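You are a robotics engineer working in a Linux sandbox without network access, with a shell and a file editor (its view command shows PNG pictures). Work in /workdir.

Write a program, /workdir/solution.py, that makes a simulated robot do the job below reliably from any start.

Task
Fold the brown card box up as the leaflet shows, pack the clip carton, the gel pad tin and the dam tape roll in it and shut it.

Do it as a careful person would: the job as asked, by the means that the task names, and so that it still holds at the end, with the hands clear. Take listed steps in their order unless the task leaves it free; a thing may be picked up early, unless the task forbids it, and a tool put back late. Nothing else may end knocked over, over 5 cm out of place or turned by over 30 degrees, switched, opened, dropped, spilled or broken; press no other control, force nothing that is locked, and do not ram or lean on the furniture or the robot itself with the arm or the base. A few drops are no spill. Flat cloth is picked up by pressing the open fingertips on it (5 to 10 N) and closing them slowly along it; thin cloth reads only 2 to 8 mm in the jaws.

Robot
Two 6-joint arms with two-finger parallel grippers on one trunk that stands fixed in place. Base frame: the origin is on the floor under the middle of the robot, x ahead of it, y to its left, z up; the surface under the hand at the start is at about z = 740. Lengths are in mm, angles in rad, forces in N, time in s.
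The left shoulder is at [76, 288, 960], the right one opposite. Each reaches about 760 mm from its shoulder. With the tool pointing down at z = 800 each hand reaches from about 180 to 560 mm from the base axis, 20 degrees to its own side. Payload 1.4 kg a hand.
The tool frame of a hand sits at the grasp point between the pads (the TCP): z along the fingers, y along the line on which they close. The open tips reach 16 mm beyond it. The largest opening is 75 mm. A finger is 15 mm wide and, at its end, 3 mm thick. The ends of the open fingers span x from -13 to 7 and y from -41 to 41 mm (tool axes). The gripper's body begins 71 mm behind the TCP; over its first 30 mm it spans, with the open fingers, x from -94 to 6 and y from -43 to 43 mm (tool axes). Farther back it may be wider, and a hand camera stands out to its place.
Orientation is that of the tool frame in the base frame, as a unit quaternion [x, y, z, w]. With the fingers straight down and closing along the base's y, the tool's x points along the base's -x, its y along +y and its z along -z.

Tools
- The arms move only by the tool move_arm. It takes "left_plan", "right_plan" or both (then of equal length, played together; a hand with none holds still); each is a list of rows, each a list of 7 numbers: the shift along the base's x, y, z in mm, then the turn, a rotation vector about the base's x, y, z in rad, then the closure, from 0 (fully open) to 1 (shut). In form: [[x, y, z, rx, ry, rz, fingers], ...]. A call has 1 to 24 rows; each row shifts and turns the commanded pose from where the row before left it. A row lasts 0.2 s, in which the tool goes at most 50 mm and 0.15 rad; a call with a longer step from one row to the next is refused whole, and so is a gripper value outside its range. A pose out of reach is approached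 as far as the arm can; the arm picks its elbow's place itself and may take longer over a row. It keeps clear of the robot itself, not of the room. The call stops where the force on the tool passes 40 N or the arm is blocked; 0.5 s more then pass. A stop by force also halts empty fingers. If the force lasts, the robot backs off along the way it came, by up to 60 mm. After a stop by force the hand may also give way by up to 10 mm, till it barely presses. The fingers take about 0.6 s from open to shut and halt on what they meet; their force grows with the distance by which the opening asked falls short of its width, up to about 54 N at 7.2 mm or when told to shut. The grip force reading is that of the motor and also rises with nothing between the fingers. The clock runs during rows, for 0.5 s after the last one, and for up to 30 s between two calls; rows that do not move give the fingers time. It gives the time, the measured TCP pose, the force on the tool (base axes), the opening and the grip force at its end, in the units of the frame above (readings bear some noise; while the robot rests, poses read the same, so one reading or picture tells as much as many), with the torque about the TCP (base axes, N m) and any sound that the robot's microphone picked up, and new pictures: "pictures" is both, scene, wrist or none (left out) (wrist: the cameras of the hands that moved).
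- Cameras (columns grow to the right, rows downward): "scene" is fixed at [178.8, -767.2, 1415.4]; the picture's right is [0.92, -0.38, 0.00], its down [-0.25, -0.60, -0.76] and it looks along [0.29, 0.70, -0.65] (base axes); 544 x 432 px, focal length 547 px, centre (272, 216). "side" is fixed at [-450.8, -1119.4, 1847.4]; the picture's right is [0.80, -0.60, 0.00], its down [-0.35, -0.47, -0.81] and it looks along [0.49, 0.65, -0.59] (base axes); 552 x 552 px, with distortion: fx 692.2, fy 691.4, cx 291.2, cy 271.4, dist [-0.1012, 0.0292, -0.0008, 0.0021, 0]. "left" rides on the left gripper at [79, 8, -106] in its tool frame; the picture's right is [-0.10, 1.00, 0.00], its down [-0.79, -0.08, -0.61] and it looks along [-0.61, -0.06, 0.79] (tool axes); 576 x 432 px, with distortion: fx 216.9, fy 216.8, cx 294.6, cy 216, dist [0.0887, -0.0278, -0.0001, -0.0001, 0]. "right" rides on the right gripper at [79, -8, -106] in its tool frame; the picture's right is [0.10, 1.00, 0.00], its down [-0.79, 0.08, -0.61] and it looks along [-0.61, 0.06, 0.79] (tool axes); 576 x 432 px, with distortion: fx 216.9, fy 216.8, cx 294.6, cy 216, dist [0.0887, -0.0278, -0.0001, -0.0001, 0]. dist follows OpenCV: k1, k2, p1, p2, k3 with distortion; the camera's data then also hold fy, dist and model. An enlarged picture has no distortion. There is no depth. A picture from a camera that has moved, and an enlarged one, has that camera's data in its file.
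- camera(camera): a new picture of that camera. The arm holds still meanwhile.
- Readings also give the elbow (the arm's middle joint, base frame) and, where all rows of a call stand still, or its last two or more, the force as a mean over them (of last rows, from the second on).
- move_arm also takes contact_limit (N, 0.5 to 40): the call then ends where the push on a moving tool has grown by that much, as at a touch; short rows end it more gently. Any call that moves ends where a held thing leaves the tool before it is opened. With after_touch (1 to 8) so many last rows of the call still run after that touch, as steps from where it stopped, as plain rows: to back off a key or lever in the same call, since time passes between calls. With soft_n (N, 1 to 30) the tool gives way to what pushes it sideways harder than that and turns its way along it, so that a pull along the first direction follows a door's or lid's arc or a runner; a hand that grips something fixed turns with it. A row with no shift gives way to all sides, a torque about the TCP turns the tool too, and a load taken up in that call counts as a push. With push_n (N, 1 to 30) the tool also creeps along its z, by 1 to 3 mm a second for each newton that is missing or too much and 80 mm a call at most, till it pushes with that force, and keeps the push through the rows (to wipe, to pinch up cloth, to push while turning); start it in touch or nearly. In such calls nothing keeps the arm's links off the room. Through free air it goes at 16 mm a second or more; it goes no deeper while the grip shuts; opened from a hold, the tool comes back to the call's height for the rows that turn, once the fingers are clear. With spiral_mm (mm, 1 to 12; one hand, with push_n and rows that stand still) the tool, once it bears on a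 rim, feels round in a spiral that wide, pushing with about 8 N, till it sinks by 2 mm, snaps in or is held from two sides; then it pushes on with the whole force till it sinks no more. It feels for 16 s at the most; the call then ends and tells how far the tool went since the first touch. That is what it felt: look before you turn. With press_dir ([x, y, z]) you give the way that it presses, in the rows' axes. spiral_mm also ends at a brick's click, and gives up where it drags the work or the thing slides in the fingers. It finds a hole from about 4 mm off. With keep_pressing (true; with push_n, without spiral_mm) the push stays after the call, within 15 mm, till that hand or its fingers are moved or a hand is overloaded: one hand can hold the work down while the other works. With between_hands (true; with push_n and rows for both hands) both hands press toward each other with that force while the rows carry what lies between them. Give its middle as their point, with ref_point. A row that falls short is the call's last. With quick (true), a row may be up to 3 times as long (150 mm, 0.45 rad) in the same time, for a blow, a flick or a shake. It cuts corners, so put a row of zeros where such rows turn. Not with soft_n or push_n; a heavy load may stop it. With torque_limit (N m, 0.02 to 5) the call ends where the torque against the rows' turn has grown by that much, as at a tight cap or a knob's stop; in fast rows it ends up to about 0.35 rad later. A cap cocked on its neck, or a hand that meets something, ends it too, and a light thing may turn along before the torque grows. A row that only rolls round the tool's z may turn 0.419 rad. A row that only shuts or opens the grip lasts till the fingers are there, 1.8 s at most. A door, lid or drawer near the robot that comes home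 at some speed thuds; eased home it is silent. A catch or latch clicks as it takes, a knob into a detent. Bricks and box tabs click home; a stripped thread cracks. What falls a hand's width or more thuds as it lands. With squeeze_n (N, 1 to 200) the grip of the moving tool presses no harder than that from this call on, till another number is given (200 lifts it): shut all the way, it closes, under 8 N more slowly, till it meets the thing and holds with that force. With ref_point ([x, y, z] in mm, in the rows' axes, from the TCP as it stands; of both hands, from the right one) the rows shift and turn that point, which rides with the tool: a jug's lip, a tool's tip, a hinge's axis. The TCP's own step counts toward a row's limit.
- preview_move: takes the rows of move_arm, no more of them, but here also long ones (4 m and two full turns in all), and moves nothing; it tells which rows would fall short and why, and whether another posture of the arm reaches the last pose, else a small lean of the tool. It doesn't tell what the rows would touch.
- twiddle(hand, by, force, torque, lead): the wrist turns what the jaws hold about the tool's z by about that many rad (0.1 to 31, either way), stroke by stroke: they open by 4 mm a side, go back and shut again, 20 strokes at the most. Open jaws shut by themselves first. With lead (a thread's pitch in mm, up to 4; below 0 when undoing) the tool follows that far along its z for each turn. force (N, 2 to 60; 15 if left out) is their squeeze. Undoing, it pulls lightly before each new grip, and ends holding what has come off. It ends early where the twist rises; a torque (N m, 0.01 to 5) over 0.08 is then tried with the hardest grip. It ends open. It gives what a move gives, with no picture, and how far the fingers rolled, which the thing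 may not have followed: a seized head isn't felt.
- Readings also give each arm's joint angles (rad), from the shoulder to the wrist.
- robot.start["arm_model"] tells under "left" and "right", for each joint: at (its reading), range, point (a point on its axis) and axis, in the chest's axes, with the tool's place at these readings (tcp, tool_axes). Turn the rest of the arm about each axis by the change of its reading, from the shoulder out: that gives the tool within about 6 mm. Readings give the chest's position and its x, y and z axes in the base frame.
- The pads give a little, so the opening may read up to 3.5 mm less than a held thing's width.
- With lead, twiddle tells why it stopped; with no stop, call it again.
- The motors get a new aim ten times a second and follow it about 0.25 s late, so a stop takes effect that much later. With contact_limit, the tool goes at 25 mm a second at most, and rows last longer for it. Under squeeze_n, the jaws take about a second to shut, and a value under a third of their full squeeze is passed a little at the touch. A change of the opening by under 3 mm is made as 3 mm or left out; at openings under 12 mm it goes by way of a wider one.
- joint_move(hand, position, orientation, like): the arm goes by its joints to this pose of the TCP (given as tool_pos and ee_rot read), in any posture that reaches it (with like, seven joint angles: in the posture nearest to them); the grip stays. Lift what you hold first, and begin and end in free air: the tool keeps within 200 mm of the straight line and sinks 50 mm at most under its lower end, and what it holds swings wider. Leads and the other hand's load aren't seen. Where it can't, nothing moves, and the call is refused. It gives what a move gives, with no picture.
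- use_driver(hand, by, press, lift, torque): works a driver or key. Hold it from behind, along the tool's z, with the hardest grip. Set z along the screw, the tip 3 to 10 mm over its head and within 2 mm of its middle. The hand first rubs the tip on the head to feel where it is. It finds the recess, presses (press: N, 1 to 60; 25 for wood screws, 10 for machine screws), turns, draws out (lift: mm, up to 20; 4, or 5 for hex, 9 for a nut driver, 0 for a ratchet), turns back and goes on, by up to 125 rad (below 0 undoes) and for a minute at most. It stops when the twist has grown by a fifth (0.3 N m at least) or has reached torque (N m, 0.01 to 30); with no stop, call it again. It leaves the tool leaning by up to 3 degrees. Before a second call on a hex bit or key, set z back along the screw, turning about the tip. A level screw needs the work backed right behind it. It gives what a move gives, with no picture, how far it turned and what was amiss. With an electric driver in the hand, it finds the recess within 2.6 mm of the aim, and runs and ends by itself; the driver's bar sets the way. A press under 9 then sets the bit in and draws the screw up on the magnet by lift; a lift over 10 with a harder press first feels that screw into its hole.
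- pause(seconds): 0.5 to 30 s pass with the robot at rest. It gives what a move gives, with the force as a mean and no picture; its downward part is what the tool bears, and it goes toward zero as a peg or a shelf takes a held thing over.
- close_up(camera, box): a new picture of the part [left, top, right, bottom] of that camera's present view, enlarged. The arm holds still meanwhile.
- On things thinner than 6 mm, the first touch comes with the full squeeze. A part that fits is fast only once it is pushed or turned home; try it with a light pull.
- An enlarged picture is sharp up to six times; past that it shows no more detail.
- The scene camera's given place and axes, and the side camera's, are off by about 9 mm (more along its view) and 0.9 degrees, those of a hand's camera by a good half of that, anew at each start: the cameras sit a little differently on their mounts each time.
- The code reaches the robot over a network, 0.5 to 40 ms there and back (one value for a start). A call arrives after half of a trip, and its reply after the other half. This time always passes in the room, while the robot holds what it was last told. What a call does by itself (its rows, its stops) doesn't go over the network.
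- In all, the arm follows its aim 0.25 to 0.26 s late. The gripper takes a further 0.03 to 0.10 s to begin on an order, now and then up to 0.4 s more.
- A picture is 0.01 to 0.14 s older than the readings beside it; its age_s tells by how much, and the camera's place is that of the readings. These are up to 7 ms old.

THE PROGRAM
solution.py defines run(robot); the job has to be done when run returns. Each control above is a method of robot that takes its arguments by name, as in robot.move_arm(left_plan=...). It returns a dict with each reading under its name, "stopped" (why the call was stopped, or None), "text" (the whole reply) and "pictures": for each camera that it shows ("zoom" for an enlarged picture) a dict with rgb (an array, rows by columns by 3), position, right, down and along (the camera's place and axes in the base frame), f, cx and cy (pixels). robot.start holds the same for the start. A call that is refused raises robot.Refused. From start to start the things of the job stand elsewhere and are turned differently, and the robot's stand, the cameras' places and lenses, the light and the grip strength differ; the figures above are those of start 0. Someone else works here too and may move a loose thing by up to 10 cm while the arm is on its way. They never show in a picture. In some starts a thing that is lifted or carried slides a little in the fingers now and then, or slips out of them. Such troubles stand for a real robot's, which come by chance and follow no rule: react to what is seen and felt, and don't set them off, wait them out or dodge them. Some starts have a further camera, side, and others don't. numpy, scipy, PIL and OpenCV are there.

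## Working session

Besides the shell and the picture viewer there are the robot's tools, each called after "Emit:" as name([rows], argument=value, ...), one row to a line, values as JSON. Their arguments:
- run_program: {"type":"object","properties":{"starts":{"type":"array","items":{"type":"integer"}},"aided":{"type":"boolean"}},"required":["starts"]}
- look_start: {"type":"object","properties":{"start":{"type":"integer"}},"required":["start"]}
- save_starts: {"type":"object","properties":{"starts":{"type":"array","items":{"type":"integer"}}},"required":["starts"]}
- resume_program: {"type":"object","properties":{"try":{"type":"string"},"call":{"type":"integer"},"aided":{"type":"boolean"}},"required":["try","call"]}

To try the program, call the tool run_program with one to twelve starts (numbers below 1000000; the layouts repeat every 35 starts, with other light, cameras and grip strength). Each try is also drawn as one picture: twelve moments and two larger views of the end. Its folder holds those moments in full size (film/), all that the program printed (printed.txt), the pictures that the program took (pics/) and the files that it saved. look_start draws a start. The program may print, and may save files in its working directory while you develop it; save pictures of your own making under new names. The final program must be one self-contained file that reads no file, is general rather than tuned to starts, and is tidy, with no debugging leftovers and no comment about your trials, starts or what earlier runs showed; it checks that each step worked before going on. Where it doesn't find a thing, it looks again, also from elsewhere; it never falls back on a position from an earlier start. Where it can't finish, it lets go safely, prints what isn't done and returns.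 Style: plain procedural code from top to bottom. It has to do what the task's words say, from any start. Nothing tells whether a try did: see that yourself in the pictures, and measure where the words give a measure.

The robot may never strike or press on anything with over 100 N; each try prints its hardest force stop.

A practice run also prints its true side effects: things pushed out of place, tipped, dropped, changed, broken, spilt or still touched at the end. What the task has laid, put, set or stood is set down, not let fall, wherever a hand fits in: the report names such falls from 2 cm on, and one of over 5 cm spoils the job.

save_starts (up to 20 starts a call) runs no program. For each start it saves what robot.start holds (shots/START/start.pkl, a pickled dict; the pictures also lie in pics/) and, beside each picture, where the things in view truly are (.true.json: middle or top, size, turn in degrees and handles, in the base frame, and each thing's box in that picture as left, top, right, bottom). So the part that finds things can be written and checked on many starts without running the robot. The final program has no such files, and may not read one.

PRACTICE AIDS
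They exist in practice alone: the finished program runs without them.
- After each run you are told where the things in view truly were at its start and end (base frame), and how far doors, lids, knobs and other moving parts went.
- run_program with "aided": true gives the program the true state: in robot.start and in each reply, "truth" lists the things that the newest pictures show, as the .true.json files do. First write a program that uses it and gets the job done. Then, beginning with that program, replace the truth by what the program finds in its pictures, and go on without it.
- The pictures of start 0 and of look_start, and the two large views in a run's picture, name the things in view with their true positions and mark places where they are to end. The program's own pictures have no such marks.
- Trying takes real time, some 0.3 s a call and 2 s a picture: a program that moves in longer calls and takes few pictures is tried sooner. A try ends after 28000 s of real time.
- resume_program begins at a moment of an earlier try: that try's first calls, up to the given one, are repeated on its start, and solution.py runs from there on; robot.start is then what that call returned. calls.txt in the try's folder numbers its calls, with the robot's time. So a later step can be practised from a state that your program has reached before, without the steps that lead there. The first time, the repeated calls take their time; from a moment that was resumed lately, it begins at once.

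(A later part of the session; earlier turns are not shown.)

Emit:
run_program(starts=[35,37,40,41,42,9,10,11,13,14], aided=true)

```text
start 35: the program ran to its end; ended at 1100 s after 411 calls; force stops 1, the hardest at 42 N; side effects: none; picture: runs/085_start35/film.png
truly, at the start (base frame, mm): brown card box middle [493.0, -165.0, 741.0], turned -3.0 degrees; clip carton middle [290.0, 75.0, 750.0], turned 175.0 degrees; brown card box inside top [493.0, -164.0, 743.0], turned -3.0 degrees; gel pad tin middle [468.0, -421.0, 749.0], turned 92.0 degrees; dam tape roll middle [348.0, 253.0, 749.0], turned -4.0 degrees; brown card box left lid wing middle [403.0, 25.0, 741.0], turned to 0.0 degrees (shut 90.0, open 0.0); brown card box left back ear middle [387.0, -66.0, 741.0], turned to 0.0 degrees (shut 90.0, open 0.0); brown card box left side middle [382.0, -159.0, 741.0], turned to -0.0 degrees (shut 90.0, open 0.0); brown card box lid flap middle [507.0, 101.0, 741.0], turned to 0.0 degrees (shut 90.0, open 0.0); brown card box lid middle [503.0, 17.0, 741.0], turned to -0.0 degrees (shut 90.0, open 0.0); brown card box left front ear middle [377.0, -254.0, 741.0], turned to -0.0 degrees (shut 90.0, open 0.0); brown card box back wall middle [498.0, -72.0, 741.0], turned to -0.0 degrees (shut 90.0, open 0.0); brown card box front wall middle [487.0, -259.0, 741.0], turned to -0.0 degrees (shut 90.0, open 0.0); brown card box right lid wing middle [603.0, 14.0, 741.0], turned to 0.0 degrees (shut 90.0, open 0.0); brown card box wall top middle [486.0, -287.0, 741.0], turned to -0.0 degrees (shut 90.0, open 0.0); brown card box inner wall middle [484.0, -314.0, 741.0], turned to 0.0 degrees (shut 90.0, open 0.0)
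truly, at the end (base frame, mm): brown card box middle [377.0, -32.0, 741.0], turned 0.0 degrees; clip carton middle [419.0, -31.0, 753.0], turned 90.0 degrees; brown card box inside top [377.0, -31.0, 743.0], turned 0.0 degrees; gel pad tin middle [468.0, -421.0, 749.0], turned 92.0 degrees; dam tape roll middle [398.0, 450.0, 749.0], turned -3.0 degrees; brown card box lid flap middle [378.0, 175.0, 865.0], turned to 67.8 degrees (shut 90.0, open 0.0); brown card box left lid wing middle [295.0, 120.0, 825.0], turned to 88.3 degrees (shut 90.0, open 0.0); brown card box lid middle [377.0, 128.0, 808.0], turned to -0.7 degrees (shut 90.0, open 0.0); brown card box left front ear middle [320.0, -98.0, 766.0], turned to 89.6 degrees (shut 90.0, open 0.0); brown card box wall top middle [376.0, -98.0, 791.0], turned to 90.3 degrees (shut 90.0, open 0.0); brown card box right lid wing middle [459.0, 119.0, 825.0], turned to 89.4 degrees (shut 90.0, open 0.0); brown card box front wall middle [376.0, -102.0, 766.0], turned to 89.4 degrees (shut 90.0, open 0.0); brown card box inner wall middle [376.0, -94.0, 766.0], turned to 88.9 degrees (shut 90.0, open 0.0); brown card box right front ear middle [434.0, -98.0, 766.0], turned to 89.6 degrees (shut 90.0, open 0.0); brown card box back wall middle [377.0, 57.0, 756.0], turned to 36.6 degrees (shut 90.0, open 0.0); brown card box left back ear middle [318.0, 34.0, 766.0], turned to 90.0 degrees (shut 90.0, open 0.0)
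truly, parts that move: brown card box left lid wing turns from 90 (shut) to 0 (open) degrees: 0 at the start, 0 to 149.7 on the way, 88.3 at the end; brown card box left back ear turns from 90 (shut) to 0 (open) degrees: 0 at the start, -11.8 to 154.3 on the way, 90 at the end; brown card box left side turns from 90 (shut) to 0 (open) degrees: -0 at the start, -0 to 140.3 on the way, 91 at the end; brown card box lid flap turns from 90 (shut) to 0 (open) degrees: 0 at the start, -13.2 to 115.8 on the way, 67.8 at the end; brown card box lid turns from 90 (shut) to 0 (open) degrees: -0 at the start, -1 to 5.7 on the way, -0.7 at the end; brown card box left front ear turns from 90 (shut) to 0 (open) degrees: -0 at the start, -11.9 to 154.1 on the way, 89.6 at the end; brown card box back wall turns from 90 (shut) to 0 (open) degrees: -0 at the start, -0.7 to 89.7 on the way, 36.6 at the end; brown card box front wall turns from 90 (shut) to 0 (open) degrees: -0 at the start, -1.5 to 90.8 on the way, 89.4 at the end
['Giving up, as the left hand does not reach [341. 257. 920.]. Not done: packing, shutting the lid'] drawn back 2

start 37: the program ran to its end; ended at 60 s after 15 calls; force stops 0; side effects: none; picture: runs/085_start37/film.png
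truly, at the start (base frame, mm): brown card box middle [410.0, 40.0, 741.0], turned -60.0 degrees; clip carton middle [284.0, -246.0, 750.0], turned -103.0 degrees; brown card box inside top [412.0, 41.0, 743.0], turned -60.0 degrees; gel pad tin middle [396.0, -265.0, 749.0], turned -176.0 degrees; dam tape roll middle [381.0, 395.0, 749.0], turned 132.0 degrees; brown card box right front ear middle [383.0, -104.0, 741.0], turned to -0.0 degrees (shut 90.0, open 0.0); brown card box inner wall middle [281.0, -35.0, 741.0], turned to 0.0 degrees (shut 90.0, open 0.0); brown card box wall top middle [305.0, -21.0, 741.0], turned to -0.0 degrees (shut 90.0, open 0.0); brown card box front wall middle [329.0, -7.0, 741.0], turned to -0.0 degrees (shut 90.0, open 0.0); brown card box left side middle [354.0, 136.0, 741.0], turned to -0.0 degrees (shut 90.0, open 0.0); brown card box left front ear middle [272.0, 89.0, 741.0], turned to -0.0 degrees (shut 90.0, open 0.0); brown card box right side middle [466.0, -56.0, 741.0], turned to -0.0 degrees (shut 90.0, open 0.0); brown card box left back ear middle [435.0, 183.0, 741.0], turned to 0.0 degrees (shut 90.0, open 0.0); brown card box back wall middle [491.0, 87.0, 741.0], turned to -0.0 degrees (shut 90.0, open 0.0); brown card box right back ear middle [546.0, -9.0, 741.0], turned to 0.0 degrees (shut 90.0, open 0.0); brown card box left lid wing middle [520.0, 220.0, 741.0], turned to 0.0 degrees (shut 90.0, open 0.0)
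truly, at the end (base frame, mm): brown card box middle [410.0, 40.0, 741.0], turned -60.0 degrees; clip carton middle [284.0, -246.0, 750.0], turned -103.0 degrees; brown card box inside top [412.0, 41.0, 743.0], turned -60.0 degrees; gel pad tin middle [396.0, -265.0, 749.0], turned -176.0 degrees; dam tape roll middle [381.0, 395.0, 749.0], turned 132.0 degrees; brown card box left back ear middle [435.0, 183.0, 741.0], turned to 0.0 degrees (shut 90.0, open 0.0); brown card box left side middle [354.0, 136.0, 741.0], turned to -0.0 degrees (shut 90.0, open 0.0); brown card box right front ear middle [383.0, -104.0, 741.0], turned to -0.0 degrees (shut 90.0, open 0.0); brown card box left lid wing middle [520.0, 220.0, 741.0], turned to 0.0 degrees (shut 90.0, open 0.0); brown card box left front ear middle [272.0, 89.0, 741.0], turned to -0.0 degrees (shut 90.0, open 0.0); brown card box inner wall middle [281.0, -35.0, 741.0], turned to 0.0 degrees (shut 90.0, open 0.0); brown card box wall top middle [305.0, -21.0, 741.0], turned to -0.0 degrees (shut 90.0, open 0.0); brown card box right side middle [466.0, -56.0, 741.0], turned to -0.0 degrees (shut 90.0, open 0.0); brown card box back wall middle [491.0, 87.0, 741.0], turned to -0.0 degrees (shut 90.0, open 0.0); brown card box front wall middle [329.0, -7.0, 741.0], turned to -0.0 degrees (shut 90.0, open 0.0); brown card box lid middle [568.0, 131.0, 741.0], turned to -0.0 degrees (shut 90.0, open 0.0)
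truly, parts that move: brown card box right front ear turns from 90 (shut) to 0 (open) degrees: -0 at the start, -0 to -0 on the way, -0 at the end; brown card box inner wall turns from 90 (shut) to 0 (open) degrees: 0 at the start, 0 to 0 on the way, 0 at the end; brown card box wall top turns from 90 (shut) to 0 (open) degrees: -0 at the start, -0 to -0 on the way, -0 at the end; brown card box front wall turns from 90 (shut) to 0 (open) degrees: -0 at the start, -0 to -0 on the way, -0 at the end; brown card box left side turns from 90 (shut) to 0 (open) degrees: -0 at the start, -0 to -0 on the way, -0 at the end; brown card box left front ear turns from 90 (shut) to 0 (open) degrees: -0 at the start, -0 to -0 on the way, -0 at the end; brown card box right side turns from 90 (shut) to 0 (open) degrees: -0 at the start, -0 to -0 on the way, -0 at the end; brown card box left back ear turns from 90 (shut) to 0 (open) degrees: 0 at the start, 0 to 0 on the way, 0 at the end
['Giving up, as the right hand does not reach [391.  55. 885.]. Not done: making room for the box, folding the sides up, folding the ears in, rolling th'] drawn back 0

start 40: the program ran to its end; ended at 1274 s after 482 calls; force stops 1, the hardest at 40 N; side effects: none; picture: runs/085_start40/film.png
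truly, at the start (base frame, mm): brown card box middle [402.0, 100.0, 741.0], turned -120.0 degrees; clip carton middle [648.0, -156.0, 750.0], turned -27.0 degrees; brown card box inside top [404.0, 99.0, 743.0], turned -120.0 degrees; gel pad tin middle [537.0, -195.0, 749.0], turned -24.0 degrees; dam tape roll middle [524.0, 415.0, 749.0], turned -78.0 degrees; brown card box left front ear middle [376.0, 244.0, 741.0], turned to -0.0 degrees (shut 90.0, open 0.0); brown card box wall top middle [297.0, 161.0, 741.0], turned to -0.0 degrees (shut 90.0, open 0.0); brown card box inner wall middle [273.0, 175.0, 741.0], turned to -0.0 degrees (shut 90.0, open 0.0); brown card box front wall middle [321.0, 147.0, 741.0], turned to -0.0 degrees (shut 90.0, open 0.0); brown card box left side middle [458.0, 196.0, 741.0], turned to -0.0 degrees (shut 90.0, open 0.0); brown card box right front ear middle [265.0, 52.0, 741.0], turned to -0.0 degrees (shut 90.0, open 0.0); brown card box right side middle [347.0, 4.0, 741.0], turned to 0.0 degrees (shut 90.0, open 0.0); brown card box left back ear middle [539.0, 150.0, 741.0], turned to 0.0 degrees (shut 90.0, open 0.0); brown card box back wall middle [484.0, 53.0, 741.0], turned to -0.0 degrees (shut 90.0, open 0.0); brown card box right back ear middle [427.0, -42.0, 741.0], turned to 0.0 degrees (shut 90.0, open 0.0); brown card box left lid wing middle [613.0, 94.0, 741.0], turned to 0.0 degrees (shut 90.0, open 0.0)
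truly, at the end (base frame, mm): brown card box middle [370.0, -33.0, 741.0], turned -1.0 degrees; clip carton middle [413.0, -28.0, 753.0], turned 89.0 degrees; brown card box inside top [370.0, -31.0, 743.0], turned -1.0 degrees; gel pad tin middle [358.0, -6.0, 752.0], turned -25.0 degrees; dam tape roll middle [323.0, -51.0, 752.0], turned -154.0 degrees; brown card box left front ear middle [312.0, -98.0, 766.0], turned to 89.6 degrees (shut 90.0, open 0.0); brown card box wall top middle [369.0, -99.0, 791.0], turned to 89.3 degrees (shut 90.0, open 0.0); brown card box front wall middle [369.0, -102.0, 766.0], turned to 89.4 degrees (shut 90.0, open 0.0); brown card box inner wall middle [369.0, -95.0, 766.0], turned to 89.9 degrees (shut 90.0, open 0.0); brown card box lid flap middle [369.0, -91.0, 771.0], turned to 87.1 degrees (shut 90.0, open 0.0); brown card box right front ear middle [426.0, -100.0, 766.0], turned to 89.6 degrees (shut 90.0, open 0.0); brown card box left side middle [284.0, -32.0, 766.0], turned to 90.1 degrees (shut 90.0, open 0.0); brown card box left lid wing middle [288.0, -28.0, 772.0], turned to 89.0 degrees (shut 90.0, open 0.0); brown card box left back ear middle [312.0, 34.0, 766.0], turned to 89.4 degrees (shut 90.0, open 0.0); brown card box back wall middle [371.0, 37.0, 766.0], turned to 87.4 degrees (shut 90.0, open 0.0); brown card box lid middle [370.0, -26.0, 791.0], turned to 92.5 degrees (shut 90.0, open 0.0)
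truly, parts that move: brown card box left front ear turns from 90 (shut) to 0 (open) degrees: -0 at the start, -9.3 to 153.8 on the way, 89.6 at the end; brown card box wall top turns from 90 (shut) to 0 (open) degrees: -0 at the start, -0.4 to 97.6 on the way, 89.3 at the end; brown card box inner wall turns from 90 (shut) to 0 (open) degrees: -0 at the start, -0 to 111.1 on the way, 89.9 at the end; brown card box front wall turns from 90 (shut) to 0 (open) degrees: -0 at the start, -1.1 to 91.6 on the way, 89.4 at the end; brown card box left side turns from 90 (shut) to 0 (open) degrees: -0 at the start, -0 to 139.1 on the way, 90.1 at the end; brown card box right front ear turns from 90 (shut) to 0 (open) degrees: -0 at the start, -13.9 to 151.9 on the way, 89.6 at the end; brown card box right side turns from 90 (shut) to 0 (open) degrees: 0 at the start, 0 to 141.2 on the way, 89.5 at the end; brown card box left back ear turns from 90 (shut) to 0 (open) degrees: 0 at the start, -9.3 to 154 on the way, 89.4 at the end
['The box is folded, packed and shut.'] drawn back 1

start 41: the program ran to its end; ended at 1330 s after 510 calls; force stops 0; side effects: none; picture: runs/085_start41/film.png
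truly, at the start (base frame, mm): brown card box middle [500.0, -35.0, 741.0], turned -135.0 degrees; clip carton middle [419.0, -306.0, 750.0], turned 60.0 degrees; brown card box inside top [501.0, -36.0, 743.0], turned -135.0 degrees; gel pad tin middle [429.0, -201.0, 749.0], turned -110.0 degrees; dam tape roll middle [456.0, 244.0, 749.0], turned -59.0 degrees; brown card box inner wall middle [395.0, 71.0, 741.0], turned to 0.0 degrees (shut 90.0, open 0.0); brown card box right front ear middle [354.0, -46.0, 741.0], turned to -0.0 degrees (shut 90.0, open 0.0); brown card box wall top middle [414.0, 51.0, 741.0], turned to -0.0 degrees (shut 90.0, open 0.0); brown card box right side middle [421.0, -113.0, 741.0], turned to -0.0 degrees (shut 90.0, open 0.0); brown card box front wall middle [434.0, 31.0, 741.0], turned to -0.0 degrees (shut 90.0, open 0.0); brown card box right back ear middle [487.0, -180.0, 741.0], turned to 0.0 degrees (shut 90.0, open 0.0); brown card box right lid wing middle [559.0, -237.0, 741.0], turned to 0.0 degrees (shut 90.0, open 0.0); brown card box left front ear middle [512.0, 110.0, 741.0], turned to -0.0 degrees (shut 90.0, open 0.0); brown card box back wall middle [566.0, -102.0, 741.0], turned to -0.0 degrees (shut 90.0, open 0.0); brown card box lid middle [628.0, -165.0, 741.0], turned to -0.0 degrees (shut 90.0, open 0.0); brown card box left side middle [579.0, 43.0, 741.0], turned to -0.0 degrees (shut 90.0, open 0.0)
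truly, at the end (base frame, mm): brown card box middle [378.0, -31.0, 741.0], turned 0.0 degrees; clip carton middle [426.0, -31.0, 753.0], turned 90.0 degrees; brown card box inside top [378.0, -29.0, 743.0], turned 0.0 degrees; gel pad tin middle [369.0, -9.0, 752.0], turned -67.0 degrees; dam tape roll middle [330.0, -53.0, 752.0], turned -61.0 degrees; brown card box left front ear middle [322.0, -97.0, 766.0], turned to 89.6 degrees (shut 90.0, open 0.0); brown card box wall top middle [379.0, -97.0, 791.0], turned to 88.5 degrees (shut 90.0, open 0.0); brown card box front wall middle [379.0, -100.0, 766.0], turned to 89.4 degrees (shut 90.0, open 0.0); brown card box inner wall middle [379.0, -93.0, 767.0], turned to 90.7 degrees (shut 90.0, open 0.0); brown card box lid flap middle [379.0, -88.0, 766.0], turned to 85.3 degrees (shut 90.0, open 0.0); brown card box right front ear middle [436.0, -96.0, 766.0], turned to 89.6 degrees (shut 90.0, open 0.0); brown card box left side middle [292.0, -31.0, 766.0], turned to 90.9 degrees (shut 90.0, open 0.0); brown card box left back ear middle [320.0, 35.0, 766.0], turned to 89.5 degrees (shut 90.0, open 0.0); brown card box left lid wing middle [296.0, -26.0, 770.0], turned to 89.0 degrees (shut 90.0, open 0.0); brown card box back wall middle [378.0, 39.0, 766.0], turned to 87.5 degrees (shut 90.0, open 0.0); brown card box lid middle [378.0, -24.0, 788.0], turned to 94.4 degrees (shut 90.0, open 0.0)
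truly, parts that move: brown card box inner wall turns from 90 (shut) to 0 (open) degrees: 0 at the start, 0 to 110.9 on the way, 90.7 at the end; brown card box right front ear turns from 90 (shut) to 0 (open) degrees: -0 at the start, -11.2 to 153.8 on the way, 89.6 at the end; brown card box wall top turns from 90 (shut) to 0 (open) degrees: -0 at the start, -0.4 to 97.8 on the way, 88.5 at the end; brown card box right side turns from 90 (shut) to 0 (open) degrees: -0 at the start, -0 to 139.9 on the way, 89.6 at the end; brown card box front wall turns from 90 (shut) to 0 (open) degrees: -0 at the start, -0.6 to 91 on the way, 89.4 at the end; brown card box right back ear turns from 90 (shut) to 0 (open) degrees: 0 at the start, -11.2 to 153.7 on the way, 89.4 at the end; brown card box right lid wing turns from 90 (shut) to 0 (open) degrees: 0 at the start, 0 to 150.2 on the way, 88.6 at the end; brown card box left front ear turns from 90 (shut) to 0 (open) degrees: -0 at the start, -10.2 to 153.1 on the way, 89.6 at the end
['The box is folded, packed and shut.'] drawn back 0

start 42: the program ran to its end; ended at 1204 s after 443 calls; force stops 0; side effects: none; picture: runs/085_start42/film.png
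truly, at the start (base frame, mm): brown card box middle [429.0, 87.0, 741.0], turned -108.0 degrees; clip carton middle [501.0, -140.0, 750.0], turned 42.0 degrees; brown card box inside top [431.0, 86.0, 743.0], turned -108.0 degrees; gel pad tin middle [424.0, -242.0, 749.0], turned -121.0 degrees; dam tape roll middle [474.0, 362.0, 749.0], turned 108.0 degrees; brown card box wall top middle [314.0, 124.0, 741.0], turned to -0.0 degrees (shut 90.0, open 0.0); brown card box inner wall middle [288.0, 133.0, 741.0], turned to -0.0 degrees (shut 90.0, open 0.0); brown card box front wall middle [340.0, 116.0, 741.0], turned to -0.0 degrees (shut 90.0, open 0.0); brown card box left front ear middle [374.0, 222.0, 741.0], turned to -0.0 degrees (shut 90.0, open 0.0); brown card box right front ear middle [304.0, 11.0, 741.0], turned to -0.0 degrees (shut 90.0, open 0.0); brown card box left side middle [464.0, 192.0, 741.0], turned to 0.0 degrees (shut 90.0, open 0.0); brown card box right side middle [395.0, -19.0, 741.0], turned to 0.0 degrees (shut 90.0, open 0.0); brown card box back wall middle [518.0, 57.0, 741.0], turned to -0.0 degrees (shut 90.0, open 0.0); brown card box right back ear middle [483.0, -48.0, 741.0], turned to 0.0 degrees (shut 90.0, open 0.0); brown card box left back ear middle [552.0, 163.0, 741.0], turned to 0.0 degrees (shut 90.0, open 0.0); brown card box lid middle [602.0, 30.0, 741.0], turned to -0.0 degrees (shut 90.0, open 0.0)
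truly, at the end (base frame, mm): brown card box middle [371.0, -26.0, 741.0], turned -1.0 degrees; clip carton middle [415.0, -24.0, 753.0], turned 89.0 degrees; brown card box inside top [371.0, -25.0, 743.0], turned -1.0 degrees; dam tape roll middle [325.0, -47.0, 752.0], turned 107.0 degrees; brown card box left front ear middle [314.0, -92.0, 765.0], turned to 89.6 degrees (shut 90.0, open 0.0); brown card box wall top middle [371.0, -92.0, 791.0], turned to 88.1 degrees (shut 90.0, open 0.0); brown card box front wall middle [371.0, -96.0, 766.0], turned to 89.4 degrees (shut 90.0, open 0.0); brown card box inner wall middle [371.0, -89.0, 767.0], turned to 91.1 degrees (shut 90.0, open 0.0); brown card box lid flap middle [371.0, -84.0, 773.0], turned to 88.0 degrees (shut 90.0, open 0.0); brown card box right front ear middle [428.0, -93.0, 766.0], turned to 89.6 degrees (shut 90.0, open 0.0); brown card box left back ear middle [314.0, 40.0, 765.0], turned to 89.5 degrees (shut 90.0, open 0.0); brown card box left side middle [285.0, -25.0, 766.0], turned to 91.1 degrees (shut 90.0, open 0.0); brown card box left lid wing middle [289.0, -22.0, 773.0], turned to 88.9 degrees (shut 90.0, open 0.0); brown card box back wall middle [372.0, 44.0, 766.0], turned to 87.3 degrees (shut 90.0, open 0.0); brown card box lid middle [371.0, -19.0, 792.0], turned to 91.5 degrees (shut 90.0, open 0.0); brown card box right back ear middle [431.0, 39.0, 766.0], turned to 89.4 degrees (shut 90.0, open 0.0)
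truly, parts that move: brown card box wall top turns from 90 (shut) to 0 (open) degrees: -0 at the start, -0.6 to 98 on the way, 88.1 at the end; brown card box inner wall turns from 90 (shut) to 0 (open) degrees: -0 at the start, -0 to 108.8 on the way, 91.1 at the end; brown card box front wall turns from 90 (shut) to 0 (open) degrees: -0 at the start, -1.6 to 90.9 on the way, 89.4 at the end; brown card box left front ear turns from 90 (shut) to 0 (open) degrees: -0 at the start, -11 to 153.2 on the way, 89.6 at the end; brown card box right front ear turns from 90 (shut) to 0 (open) degrees: -0 at the start, -8.6 to 154.6 on the way, 89.6 at the end; brown card box left side turns from 90 (shut) to 0 (open) degrees: 0 at the start, 0 to 139.8 on the way, 91.1 at the end; brown card box right side turns from 90 (shut) to 0 (open) degrees: 0 at the start, 0 to 138.7 on the way, 89.2 at the end; brown card box back wall turns from 90 (shut) to 0 (open) degrees: -0 at the start, -1 to 90.5 on the way, 87.3 at the end
['The box is folded, packed and shut.'] drawn back 1

start 9: the program ran to its end; ended at 1139 s after 426 calls; force stops 0; side effects: none; picture: runs/085_start9/film.png
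truly, at the start (base frame, mm): brown card box middle [475.0, -27.0, 741.0], turned -26.0 degrees; clip carton middle [362.0, -280.0, 750.0], turned -78.0 degrees; brown card box inside top [476.0, -26.0, 743.0], turned -26.0 degrees; gel pad tin middle [541.0, -247.0, 749.0], turned -145.0 degrees; dam tape roll middle [461.0, 353.0, 749.0], turned -136.0 degrees; brown card box inner wall middle [410.0, -161.0, 741.0], turned to 0.0 degrees (shut 90.0, open 0.0); brown card box wall top middle [422.0, -136.0, 741.0], turned to -0.0 degrees (shut 90.0, open 0.0); brown card box left back ear middle [417.0, 106.0, 741.0], turned to 0.0 degrees (shut 90.0, open 0.0); brown card box left side middle [375.0, 22.0, 741.0], turned to -0.0 degrees (shut 90.0, open 0.0); brown card box front wall middle [434.0, -111.0, 741.0], turned to -0.0 degrees (shut 90.0, open 0.0); brown card box right front ear middle [533.0, -161.0, 741.0], turned to -0.0 degrees (shut 90.0, open 0.0); brown card box left front ear middle [334.0, -63.0, 741.0], turned to -0.0 degrees (shut 90.0, open 0.0); brown card box left lid wing middle [467.0, 183.0, 741.0], turned to 0.0 degrees (shut 90.0, open 0.0); brown card box back wall middle [517.0, 57.0, 741.0], turned to -0.0 degrees (shut 90.0, open 0.0); brown card box lid middle [556.0, 137.0, 741.0], turned to -0.0 degrees (shut 90.0, open 0.0); brown card box right side middle [575.0, -76.0, 741.0], turned to -0.0 degrees (shut 90.0, open 0.0)
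truly, at the end (base frame, mm): brown card box middle [381.0, -29.0, 741.0], turned -1.0 degrees; clip carton middle [426.0, -33.0, 753.0], turned 89.0 degrees; brown card box inside top [381.0, -28.0, 743.0], turned -1.0 degrees; gel pad tin middle [374.0, -7.0, 752.0], turned -129.0 degrees; dam tape roll middle [334.0, -46.0, 752.0], turned -140.0 degrees; brown card box left front ear middle [323.0, -94.0, 765.0], turned to 89.6 degrees (shut 90.0, open 0.0); brown card box wall top middle [380.0, -96.0, 791.0], turned to 89.8 degrees (shut 90.0, open 0.0); brown card box front wall middle [380.0, -99.0, 766.0], turned to 89.4 degrees (shut 90.0, open 0.0); brown card box lid flap middle [380.0, -87.0, 781.0], turned to 90.4 degrees (shut 90.0, open 0.0); brown card box inner wall middle [380.0, -92.0, 766.0], turned to 89.3 degrees (shut 90.0, open 0.0); brown card box right front ear middle [437.0, -96.0, 766.0], turned to 89.6 degrees (shut 90.0, open 0.0); brown card box left back ear middle [324.0, 37.0, 765.0], turned to 89.5 degrees (shut 90.0, open 0.0); brown card box left lid wing middle [299.0, -25.0, 778.0], turned to 88.7 degrees (shut 90.0, open 0.0); brown card box back wall middle [382.0, 41.0, 766.0], turned to 87.0 degrees (shut 90.0, open 0.0); brown card box left side middle [295.0, -28.0, 766.0], turned to 91.2 degrees (shut 90.0, open 0.0); brown card box lid middle [381.0, -22.0, 796.0], turned to 88.0 degrees (shut 90.0, open 0.0)
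truly, parts that move: brown card box inner wall turns from 90 (shut) to 0 (open) degrees: 0 at the start, 0 to 110.6 on the way, 89.3 at the end; brown card box wall top turns from 90 (shut) to 0 (open) degrees: -0 at the start, -0.2 to 99.3 on the way, 89.8 at the end; brown card box left back ear turns from 90 (shut) to 0 (open) degrees: 0 at the start, -9.1 to 153.6 on the way, 89.5 at the end; brown card box left side turns from 90 (shut) to 0 (open) degrees: -0 at the start, -0 to 139 on the way, 91.2 at the end; brown card box front wall turns from 90 (shut) to 0 (open) degrees: -0 at the start, -2.3 to 91.2 on the way, 89.4 at the end; brown card box right front ear turns from 90 (shut) to 0 (open) degrees: -0 at the start, -12.5 to 153.4 on the way, 89.6 at the end; brown card box left front ear turns from 90 (shut) to 0 (open) degrees: -0 at the start, -9.1 to 153.6 on the way, 89.6 at the end; brown card box left lid wing turns from 90 (shut) to 0 (open) degrees: 0 at the start, 0 to 150.1 on the way, 88.7 at the end
['The box is folded, packed and shut.'] drawn back 0

start 10: the program ran to its end; ended at 1277 s after 476 calls; force stops 0; side effects: none; picture: runs/085_start10/film.png
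truly, at the start (base frame, mm): brown card box middle [294.0, 112.0, 741.0], turned -95.0 degrees; clip carton middle [276.0, -170.0, 750.0], turned 13.0 degrees; brown card box inside top [296.0, 112.0, 743.0], turned -95.0 degrees; gel pad tin middle [395.0, -113.0, 749.0], turned -55.0 degrees; dam tape roll middle [415.0, 322.0, 749.0], turned -111.0 degrees; brown card box left side middle [303.0, 223.0, 741.0], turned to 0.0 degrees (shut 90.0, open 0.0); brown card box left back ear middle [396.0, 215.0, 741.0], turned to 0.0 degrees (shut 90.0, open 0.0); brown card box back wall middle [387.0, 104.0, 741.0], turned to -0.0 degrees (shut 90.0, open 0.0); brown card box left front ear middle [208.0, 230.0, 741.0], turned to -0.0 degrees (shut 90.0, open 0.0); brown card box left lid wing middle [487.0, 197.0, 741.0], turned to 0.0 degrees (shut 90.0, open 0.0); brown card box front wall middle [200.0, 119.0, 741.0], turned to -0.0 degrees (shut 90.0, open 0.0); brown card box lid middle [476.0, 97.0, 741.0], turned to -0.0 degrees (shut 90.0, open 0.0); brown card box wall top middle [173.0, 122.0, 741.0], turned to -0.0 degrees (shut 90.0, open 0.0); brown card box right side middle [285.0, 1.0, 741.0], turned to 0.0 degrees (shut 90.0, open 0.0); brown card box right front ear middle [190.0, 9.0, 741.0], turned to -0.0 degrees (shut 90.0, open 0.0); brown card box right back ear middle [378.0, -6.0, 741.0], turned to 0.0 degrees (shut 90.0, open 0.0)
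truly, at the end (base frame, mm): brown card box middle [382.0, -30.0, 741.0], turned 0.0 degrees; clip carton middle [427.0, -26.0, 753.0], turned 90.0 degrees; brown card box inside top [382.0, -29.0, 743.0], turned 0.0 degrees; gel pad tin middle [371.0, -5.0, 752.0], turned -71.0 degrees; dam tape roll middle [337.0, -50.0, 752.0], turned -108.0 degrees; brown card box left front ear middle [326.0, -96.0, 766.0], turned to 89.6 degrees (shut 90.0, open 0.0); brown card box wall top middle [383.0, -96.0, 791.0], turned to 87.8 degrees (shut 90.0, open 0.0); brown card box front wall middle [383.0, -100.0, 766.0], turned to 89.4 degrees (shut 90.0, open 0.0); brown card box inner wall middle [383.0, -93.0, 767.0], turned to 91.6 degrees (shut 90.0, open 0.0); brown card box lid flap middle [383.0, -88.0, 773.0], turned to 87.7 degrees (shut 90.0, open 0.0); brown card box right front ear middle [440.0, -96.0, 766.0], turned to 89.6 degrees (shut 90.0, open 0.0); brown card box left back ear middle [323.0, 35.0, 766.0], turned to 89.5 degrees (shut 90.0, open 0.0); brown card box left side middle [296.0, -31.0, 766.0], turned to 90.7 degrees (shut 90.0, open 0.0); brown card box left lid wing middle [300.0, -27.0, 773.0], turned to 89.5 degrees (shut 90.0, open 0.0); brown card box back wall middle [382.0, 40.0, 766.0], turned to 87.3 degrees (shut 90.0, open 0.0); brown card box lid middle [382.0, -23.0, 792.0], turned to 91.5 degrees (shut 90.0, open 0.0)
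truly, parts that move: brown card box left side turns from 90 (shut) to 0 (open) degrees: 0 at the start, 0 to 139.9 on the way, 90.7 at the end; brown card box left back ear turns from 90 (shut) to 0 (open) degrees: 0 at the start, -11.2 to 153.9 on the way, 89.5 at the end; brown card box back wall turns from 90 (shut) to 0 (open) degrees: -0 at the start, -2.1 to 90.5 on the way, 87.3 at the end; brown card box left front ear turns from 90 (shut) to 0 (open) degrees: -0 at the start, -11.2 to 153.8 on the way, 89.6 at the end; brown card box left lid wing turns from 90 (shut) to 0 (open) degrees: 0 at the start, 0 to 151.2 on the way, 89.5 at the end; brown card box front wall turns from 90 (shut) to 0 (open) degrees: -0 at the start, -2.1 to 91.6 on the way, 89.4 at the end; brown card box lid turns from 90 (shut) to 0 (open) degrees: -0 at the start, -0.6 to 91.6 on the way, 91.5 at the end; brown card box wall top turns from 90 (shut) to 0 (open) degrees: -0 at the start, -0.4 to 98.1 on the way, 87.8 at the end
['The box is folded, packed and shut.'] drawn back 0

start 11: the program ran to its end; ended at 1235 s after 460 calls; force stops 0; side effects: none; picture: runs/085_start11/film.png
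truly, at the start (base frame, mm): brown card box middle [423.0, 109.0, 741.0], turned 142.0 degrees; clip carton middle [511.0, -243.0, 750.0], turned -114.0 degrees; brown card box inside top [422.0, 108.0, 743.0], turned 142.0 degrees; gel pad tin middle [402.0, -232.0, 749.0], turned -41.0 degrees; dam tape roll middle [304.0, 317.0, 749.0], turned 80.0 degrees; brown card box lid flap middle [257.0, -100.0, 741.0], turned to 0.0 degrees (shut 90.0, open 0.0); brown card box lid middle [309.0, -34.0, 741.0], turned to 0.0 degrees (shut 90.0, open 0.0); brown card box left lid wing middle [386.0, -99.0, 741.0], turned to 0.0 degrees (shut 90.0, open 0.0); brown card box back wall middle [364.0, 35.0, 741.0], turned to -0.0 degrees (shut 90.0, open 0.0); brown card box right lid wing middle [229.0, 26.0, 741.0], turned to 0.0 degrees (shut 90.0, open 0.0); brown card box left back ear middle [452.0, -33.0, 741.0], turned to 0.0 degrees (shut 90.0, open 0.0); brown card box right back ear middle [278.0, 105.0, 741.0], turned to 0.0 degrees (shut 90.0, open 0.0); brown card box right side middle [335.0, 178.0, 741.0], turned to 0.0 degrees (shut 90.0, open 0.0); brown card box right front ear middle [394.0, 252.0, 741.0], turned to -0.0 degrees (shut 90.0, open 0.0); brown card box front wall middle [481.0, 183.0, 741.0], turned to -0.0 degrees (shut 90.0, open 0.0); brown card box left side middle [510.0, 40.0, 741.0], turned to -0.0 degrees (shut 90.0, open 0.0)
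truly, at the end (base frame, mm): brown card box middle [380.0, -30.0, 741.0], turned -1.0 degrees; clip carton middle [422.0, -31.0, 753.0], turned -91.0 degrees; brown card box inside top [380.0, -29.0, 743.0], turned -1.0 degrees; gel pad tin middle [369.0, -6.0, 752.0], turned -40.0 degrees; dam tape roll middle [332.0, -45.0, 752.0], turned 79.0 degrees; brown card box left front ear middle [322.0, -96.0, 765.0], turned to 89.6 degrees (shut 90.0, open 0.0); brown card box wall top middle [379.0, -96.0, 791.0], turned to 88.1 degrees (shut 90.0, open 0.0); brown card box front wall middle [379.0, -100.0, 766.0], turned to 89.4 degrees (shut 90.0, open 0.0); brown card box lid flap middle [379.0, -88.0, 781.0], turned to 90.4 degrees (shut 90.0, open 0.0); brown card box inner wall middle [379.0, -92.0, 767.0], turned to 91.1 degrees (shut 90.0, open 0.0); brown card box right front ear middle [436.0, -97.0, 766.0], turned to 89.6 degrees (shut 90.0, open 0.0); brown card box left back ear middle [322.0, 36.0, 765.0], turned to 89.5 degrees (shut 90.0, open 0.0); brown card box left lid wing middle [297.0, -26.0, 778.0], turned to 88.8 degrees (shut 90.0, open 0.0); brown card box left side middle [294.0, -29.0, 766.0], turned to 91.2 degrees (shut 90.0, open 0.0); brown card box back wall middle [380.0, 40.0, 766.0], turned to 87.0 degrees (shut 90.0, open 0.0); brown card box lid middle [380.0, -22.0, 796.0], turned to 88.0 degrees (shut 90.0, open 0.0)
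truly, parts that move: brown card box lid flap turns from 90 (shut) to 0 (open) degrees: 0 at the start, -13.2 to 115 on the way, 90.4 at the end; brown card box lid turns from 90 (shut) to 0 (open) degrees: 0 at the start, -1.2 to 88.7 on the way, 88 at the end; brown card box left lid wing turns from 90 (shut) to 0 (open) degrees: 0 at the start, 0 to 149.9 on the way, 88.8 at the end; brown card box back wall turns from 90 (shut) to 0 (open) degrees: -0 at the start, -1.6 to 90.5 on the way, 87 at the end; brown card box right lid wing turns from 90 (shut) to 0 (open) degrees: 0 at the start, 0 to 151.6 on the way, 89.6 at the end; brown card box left back ear turns from 90 (shut) to 0 (open) degrees: 0 at the start, -9.9 to 154.1 on the way, 89.5 at the end; brown card box right back ear turns from 90 (shut) to 0 (open) degrees: 0 at the start, -10.3 to 153.4 on the way, 89.4 at the end; brown card box right side turns from 90 (shut) to 0 (open) degrees: 0 at the start, 0 to 139.5 on the way, 89.2 at the end
['The box is folded, packed and shut.'] drawn back 0

start 13: the program ran to its end; ended at 1419 s after 544 calls; force stops 2, the hardest at 40 N; side effects: none; picture: runs/085_start13/film.png
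truly, at the start (base frame, mm): brown card box middle [456.0, 141.0, 741.0], turned 84.0 degrees; clip carton middle [330.0, -236.0, 750.0], turned 161.0 degrees; brown card box inside top [455.0, 141.0, 743.0], turned 84.0 degrees; gel pad tin middle [520.0, -215.0, 749.0], turned -19.0 degrees; dam tape roll middle [468.0, 349.0, 749.0], turned -128.0 degrees; brown card box back wall middle [363.0, 152.0, 741.0], turned to -0.0 degrees (shut 90.0, open 0.0); brown card box lid middle [275.0, 162.0, 741.0], turned to -0.0 degrees (shut 90.0, open 0.0); brown card box right back ear middle [376.0, 262.0, 741.0], turned to 0.0 degrees (shut 90.0, open 0.0); brown card box right lid wing middle [284.0, 262.0, 741.0], turned to 0.0 degrees (shut 90.0, open 0.0); brown card box left back ear middle [351.0, 41.0, 741.0], turned to 0.0 degrees (shut 90.0, open 0.0); brown card box right side middle [469.0, 252.0, 741.0], turned to -0.0 degrees (shut 90.0, open 0.0); brown card box left lid wing middle [261.0, 62.0, 741.0], turned to 0.0 degrees (shut 90.0, open 0.0); brown card box lid flap middle [192.0, 171.0, 741.0], turned to -0.0 degrees (shut 90.0, open 0.0); brown card box left side middle [444.0, 31.0, 741.0], turned to -0.0 degrees (shut 90.0, open 0.0); brown card box front wall middle [550.0, 131.0, 741.0], turned to -0.0 degrees (shut 90.0, open 0.0); brown card box right front ear middle [563.0, 241.0, 741.0], turned to -0.0 degrees (shut 90.0, open 0.0)
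truly, at the end (base frame, mm): brown card box middle [378.0, -37.0, 741.0], turned -2.0 degrees; clip carton middle [422.0, -34.0, 753.0], turned -92.0 degrees; brown card box inside top [378.0, -35.0, 743.0], turned -2.0 degrees; gel pad tin middle [369.0, -9.0, 752.0], turned -50.0 degrees; dam tape roll middle [326.0, -55.0, 752.0], turned -130.0 degrees; brown card box wall top middle [375.0, -103.0, 791.0], turned to 88.0 degrees (shut 90.0, open 0.0); brown card box left front ear middle [319.0, -101.0, 765.0], turned to 89.6 degrees (shut 90.0, open 0.0); brown card box front wall middle [375.0, -106.0, 766.0], turned to 89.4 degrees (shut 90.0, open 0.0); brown card box inner wall middle [375.0, -99.0, 767.0], turned to 91.1 degrees (shut 90.0, open 0.0); brown card box lid flap middle [376.0, -95.0, 770.0], turned to 87.0 degrees (shut 90.0, open 0.0); brown card box right front ear middle [433.0, -105.0, 766.0], turned to 89.6 degrees (shut 90.0, open 0.0); brown card box left side middle [292.0, -34.0, 766.0], turned to 91.2 degrees (shut 90.0, open 0.0); brown card box left back ear middle [322.0, 31.0, 765.0], turned to 89.5 degrees (shut 90.0, open 0.0); brown card box left lid wing middle [296.0, -29.0, 772.0], turned to 89.3 degrees (shut 90.0, open 0.0); brown card box lid middle [378.0, -30.0, 790.0], turned to 92.6 degrees (shut 90.0, open 0.0); brown card box back wall middle [381.0, 33.0, 766.0], turned to 87.4 degrees (shut 90.0, open 0.0)
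truly, parts that move: brown card box back wall turns from 90 (shut) to 0 (open) degrees: -0 at the start, -0.5 to 90.5 on the way, 87.4 at the end; brown card box lid turns from 90 (shut) to 0 (open) degrees: -0 at the start, -1.7 to 93.3 on the way, 92.6 at the end; brown card box right back ear turns from 90 (shut) to 0 (open) degrees: 0 at the start, -14 to 152.7 on the way, 89.4 at the end; brown card box right lid wing turns from 90 (shut) to 0 (open) degrees: 0 at the start, 0 to 150.6 on the way, 88.9 at the end; brown card box left back ear turns from 90 (shut) to 0 (open) degrees: 0 at the start, -9.5 to 154.2 on the way, 89.5 at the end; brown card box right side turns from 90 (shut) to 0 (open) degrees: -0 at the start, -0 to 141.3 on the way, 89.6 at the end; brown card box left lid wing turns from 90 (shut) to 0 (open) degrees: 0 at the start, 0 to 151 on the way, 89.3 at the end; brown card box lid flap turns from 90 (shut) to 0 (open) degrees: -0 at the start, -13.2 to 128.4 on the way, 87 at the end
['The box is folded, packed and shut.'] drawn back 3

start 14: the program ran to its end; ended at 212 s after 68 calls; force stops 0; side effects: none; picture: runs/085_start14/film.png
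truly, at the start (base frame, mm): brown card box middle [460.0, 130.0, 741.0], turned -118.0 degrees; clip carton middle [472.0, -173.0, 750.0], turned -13.0 degrees; brown card box inside top [461.0, 129.0, 743.0], turned -118.0 degrees; gel pad tin middle [486.0, -73.0, 749.0], turned -130.0 degrees; dam tape roll middle [595.0, 521.0, 749.0], turned 22.0 degrees; brown card box inner wall middle [328.0, 200.0, 741.0], turned to -0.0 degrees (shut 90.0, open 0.0); brown card box wall top middle [352.0, 187.0, 741.0], turned to -0.0 degrees (shut 90.0, open 0.0); brown card box front wall middle [377.0, 174.0, 741.0], turned to -0.0 degrees (shut 90.0, open 0.0); brown card box left front ear middle [428.0, 273.0, 741.0], turned to -0.0 degrees (shut 90.0, open 0.0); brown card box right front ear middle [324.0, 77.0, 741.0], turned to -0.0 degrees (shut 90.0, open 0.0); brown card box left side middle [512.0, 228.0, 741.0], turned to 0.0 degrees (shut 90.0, open 0.0); brown card box right side middle [407.0, 32.0, 741.0], turned to 0.0 degrees (shut 90.0, open 0.0); brown card box back wall middle [542.0, 86.0, 741.0], turned to -0.0 degrees (shut 90.0, open 0.0); brown card box left back ear middle [594.0, 184.0, 741.0], turned to 0.0 degrees (shut 90.0, open 0.0); brown card box right back ear middle [490.0, -12.0, 741.0], turned to 0.0 degrees (shut 90.0, open 0.0); brown card box lid middle [621.0, 44.0, 741.0], turned to -0.0 degrees (shut 90.0, open 0.0)
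truly, at the end (base frame, mm): brown card box middle [460.0, 130.0, 741.0], turned -118.0 degrees; clip carton middle [420.0, -404.0, 750.0], turned -14.0 degrees; brown card box inside top [461.0, 129.0, 743.0], turned -118.0 degrees; gel pad tin middle [524.0, -405.0, 749.0], turned -145.0 degrees; dam tape roll middle [595.0, 521.0, 749.0], turned 22.0 degrees; brown card box left front ear middle [428.0, 273.0, 741.0], turned to -0.0 degrees (shut 90.0, open 0.0); brown card box inner wall middle [328.0, 200.0, 741.0], turned to -0.0 degrees (shut 90.0, open 0.0); brown card box wall top middle [352.0, 187.0, 741.0], turned to -0.0 degrees (shut 90.0, open 0.0); brown card box front wall middle [377.0, 174.0, 741.0], turned to -0.0 degrees (shut 90.0, open 0.0); brown card box left side middle [512.0, 228.0, 741.0], turned to 0.0 degrees (shut 90.0, open 0.0); brown card box right front ear middle [324.0, 77.0, 741.0], turned to -0.0 degrees (shut 90.0, open 0.0); brown card box left back ear middle [594.0, 184.0, 741.0], turned to 0.0 degrees (shut 90.0, open 0.0); brown card box right side middle [407.0, 32.0, 741.0], turned to 0.0 degrees (shut 90.0, open 0.0); brown card box back wall middle [542.0, 86.0, 741.0], turned to -0.0 degrees (shut 90.0, open 0.0)
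truly, parts that move: brown card box inner wall turns from 90 (shut) to 0 (open) degrees: -0 at the start, -0 to -0 on the way, -0 at the end; brown card box wall top turns from 90 (shut) to 0 (open) degrees: -0 at the start, -0 to -0 on the way, -0 at the end; brown card box front wall turns from 90 (shut) to 0 (open) degrees: -0 at the start, -0 to -0 on the way, -0 at the end; brown card box left front ear turns from 90 (shut) to 0 (open) degrees: -0 at the start, -0 to -0 on the way, -0 at the end; brown card box right front ear turns from 90 (shut) to 0 (open) degrees: -0 at the start, -0 to -0 on the way, -0 at the end; brown card box left side turns from 90 (shut) to 0 (open) degrees: 0 at the start, 0 to 0 on the way, 0 at the end; brown card box right side turns from 90 (shut) to 0 (open) degrees: 0 at the start, 0 to 0 on the way, 0 at the end; brown card box back wall turns from 90 (shut) to 0 (open) degrees: -0 at the start, -0 to -0 on the way, -0 at the end
['Giving up, as the left hand does not reach [385. 472. 960.]. Not done: making room for the box, folding the sides up, folding the ears in, rolling the'] drawn back 0
```

```bash
cd /workdir; python sm.py 085
```

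```text
== 085_start10 28 steps; last: shut_lid lid | seen #47 0.89 378 -29 0.1 bw=87 lid=89 lf=90 llw=90 | err 0.6 -0.2 -0.3
  228 roll_front front wall: seen #19 0.28 360 19 1.2 fw=65 wt=15 iw=45 rs=88 | err 1.5 -26.4 -0.5 fw:65(52) wt:15(10) iw:45(1) rs:88(82)
  228 roll_front front wall: seen #20 0.84 360 45 1.5 fw=51 wt=-0 iw=15 rs=84 ls=84 | err 1.8 0.2 -0.3 wt:-0(10) iw:15(1)
  266 shift_by_side [365. 0. 0: seen #21 0.86 366 5 1.1  | err 0.7 0.4 -0.1 wt:-0(10) iw:15(1)
  335 hold_front [ 440. -150. : seen #25 0.46 435 -130 6.2 b=0 | err -0.4 8.7 -0.2 bw:44(39)
  345 fold_wing left lid wing: seen #26 0.38 437 -123 7.0 llw=93 | err -1.1 20.1 -0.0 bw:45(39)
  The box is folded, packed and shut.
== 085_start11 29 steps; last: shut_lid lid | seen #48 0.86 378 -30 -0.4 bw=87 lid=88 lf=90 | err 1.0 -0.2 0.2
  64 slide_blank [338. 0. -90: seen #9 0.07 319 -36 -78.3  | err -55.9 -171.3 83.8
  79 slide_blank [338. 0. -90: seen #11 0.07 340 -7 -86.0  | err -17.4 -68.6 29.6
  The box is folded, packed and shut.
== 085_start13 34 steps; last: shut_lid lid | seen #55 0.80 373 -33 -2.4 bw=87 lid=89 lf=90 | err 0.3 1.7 -0.3
  STOP 71 slide_blank:1046 stopped in row 3 (right hand): the arm was blocked (hand on something outside)
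  64 slide_blank [338. 0. -90: seen #9 0.14 443 137 90.2  | err 9.1 152.7 89.5
  81 slide_blank [338. 0. -90: seen #11 0.08 343 -11 -84.2  | err 4.8 42.6 -12.1
  STOP 274 roll_front:1256 stopped in row 3 (right hand): the force on the tool passed its limit at 40 N 
  again 281 roll_front front wall after: seen #24 0.89 359 2 -1.4 ls=81 | err 0.6 0.7 -0.2
  STOP 288 roll_front:1256 stopped in row 3 (right hand): the force on the tool passed its limit at 40 N 
  again 295 roll_front front wall after: seen #25 0.90 358 14 -1.5  | err 0.8 0.8 -0.3
  295 roll_front front wall: seen #26 0.15 356 36 0.4 fw=56 wt=15 iw=45 rs=90 ls=89 | err -3.3 -25.7 -2.0 fw:56(52) wt:15(10) iw:45(1) rs:90(82) ls:89(83)
  295 roll_front front wall: seen #27 0.79 360 63 2.3 fw=51 wt=-0 iw=16 rs=84 ls=85 | err 0.9 0.8 -0.0 wt:-0(10) iw:16(1)
  331 shift_by_side [365. 0. 0: seen #28 0.80 364 0 0.3  | err 0.2 0.3 -0.2 wt:-0(10) iw:16(1)
  398 hold_front [ 440. -150. : seen #32 0.33 440 -133 5.7 b=0 bw=50 | err -0.2 0.7 -0.2 bw:50(39)
  again 414 hold_front [ 440. -150. 5.] after: seen #33 0.89 441 -135 4.9 bw=39 | err 0.3 -0.7 -0.3
  The box is folded, packed and shut.
== 085_start14 2 steps; last: set_aside gel pad tin | found #5 +4 carton [ 421. -410.  740.  164.] err -3 -2 -2; tin [ 526.5 -411.5  740.     0. ] err -1 -3 0; roll [600.  51
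  Giving up, as the left hand does not reach [385. 472. 960.]. Not done: making room for the box, folding the sides up, folding the ears in, rolling the
== 085_start35 26 steps; last: carry clip carton | hover #32 0.97 carton [401.5 348.5 740.    0. ] err 2 0 1
  49 slide_blank [338. 0. -90: seen #7 0.07 343 -2 -89.1  | err -56.5 120.4 -47.4
  STOP 261 roll_front:1278 stopped in row 3 (right hand): the force on the tool passed its limit at 42 N 
  231 roll_front front wall: seen #20 0.81 353 32 -0.1 fw=53 wt=15 iw=45 | err 0.7 0.1 -0.1 wt:15(57) iw:45(2)
  268 shift_by_side [365. 0. 0: seen #21 0.77 364 -0 0.7  | err 0.5 0.7 0.2 wt:15(57) iw:45(2)
  Drawing back: the left hand does not reach [341. 257. 920.]
  Giving up, as the left hand does not reach [341. 257. 920.]. Not done: packing, shutting the lid
  STOP 407 back_off:722 None ['left hand out of reach, approached as far as the arm can: row 11 (row 11: joint 4 at its end (1 is at the shoulder); shor
== 085_start37 0 steps; last: None | 
  Giving up, as the right hand does not reach [391.  55. 885.]. Not done: making room for the box, folding the sides up, folding the ears in, rolling th
== 085_start40 29 steps; last: shut_lid lid | seen #46 0.77 377 -32 -0.7 bw=87 lid=90 lf=90 | err 0.4 0.1 0.2
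  STOP 161 grip_card:1079 stopped in row 3 (right hand): the force on the tool passed its limit at 40 N 
  again 168 fold_ear left back ear after: seen #14 0.76 362 4 -0.5 lbe=3 | err 1.0 0.3 -0.2
  240 roll_front front wall: seen #19 0.21 369 20 1.7 fw=59 wt=15 iw=45 rs=90 rfe=90 ls=89 lfe=90 | err -1.6 -30.9 -0.4 fw:59(52) wt:15(11) iw:45(1) rs:90(83) ls:89(83)
  240 roll_front front wall: seen #20 0.72 371 53 2.4 fw=52 wt=-0 iw=15 rs=85 ls=86 | err 1.0 1.4 0.4 wt:-0(11) iw:15(1)
  279 shift_by_side [379. 0. 0: seen #21 0.77 382 3 0.7  | err 0.7 1.4 0.1 wt:-0(11) iw:15(1)
  The box is folded, packed and shut.
== 085_start41 31 steps; last: shut_lid lid | seen #54 0.78 378 -33 0.6 bw=87 lid=89 lf=90 | err 0.9 -0.3 0.3 lid:89(94) lf:90(85)
  found #3 +2 carton [ 350. -364.  740.   48.] err -51 44 -12; tin [ 429.5 -203.   740.     0. ] err 1 -1 0; roll [455. 239. 740.   0.] err -1 -4 0
  again 33 set_aside clip carton after: found #3 +2 carton [ 350. -364.  740.   48.] err -51 44 -12; tin [ 429.5 -203.   740.     0. ] err 1 -1 0; rol
  found #6 +2 carton [ 349. -368.  740.   56.] err -55 38 -4; tin [ 429.5 -203.   740.     0. ] err 1 -1 0; roll [454.5 239.5 740.    0. ] err -1 -3 0
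  again 51 set_aside clip carton after: found #6 +2 carton [ 349. -368.  740.   56.] err -55 38 -4; tin [ 429.5 -203.   740.     0. ] err 1 -1 0; roll
  found #9 +2 carton [ 349.5 -371.5  740.    54. ] err -56 37 -5; tin [ 429.5 -203.   740.     0. ] err 1 -1 0; roll [455.  239.5 740.    0. ] err -1 -3 0
  again 68 set_aside clip carton after: found #9 +2 carton [ 349.5 -371.5  740.    54. ] err -56 37 -5; tin [ 429.5 -203.   740.     0. ] err 1 -1 0; 
  369 hold_front [ 440. -150. : seen #33 0.49 438 -129 5.5 b=0 | err -0.4 9.1 0.2 bw:44(39)
  The box is folded, packed and shut.
== 085_start42 27 steps; last: shut_lid lid | seen #45 0.86 381 -28 -0.8 bw=86 lid=90 lf=90 llw=90 | err 1.2 -0.7 -0.2
  STOP 59 slide_blank:1041 stopped in row 18 (right hand): the arm was blocked (hand on something outside)
  55 slide_blank [338. 0. -90: seen #7 0.04 422 81 -110.8  | err 65.1 70.0 -16.2
  307 fold_wing left lid wing: seen #24 0.32 443 -115 6.5 bw=46 llw=93 | err -0.5 22.6 0.3 bw:46(39)
  The box is folded, packed and shut.
== 085_start9 26 steps; last: shut_lid lid | seen #42 0.83 383 -27 -0.2 bw=85 lid=89 lf=90 | err 1.4 0.4 0.7
  287 hold_front [ 440. -150. : seen #21 0.63 439 -132 5.8 b=0 | err 1.2 4.9 0.8
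  297 fold_wing left lid wing: seen #22 0.69 444 -140 6.9 bw=39 llw=89 | err 3.6 0.5 0.8
  hover #32 0.91 tin [ 508.5 -408.   740.     0. ] err 7 2 0
  The box is folded, packed and shut.
```

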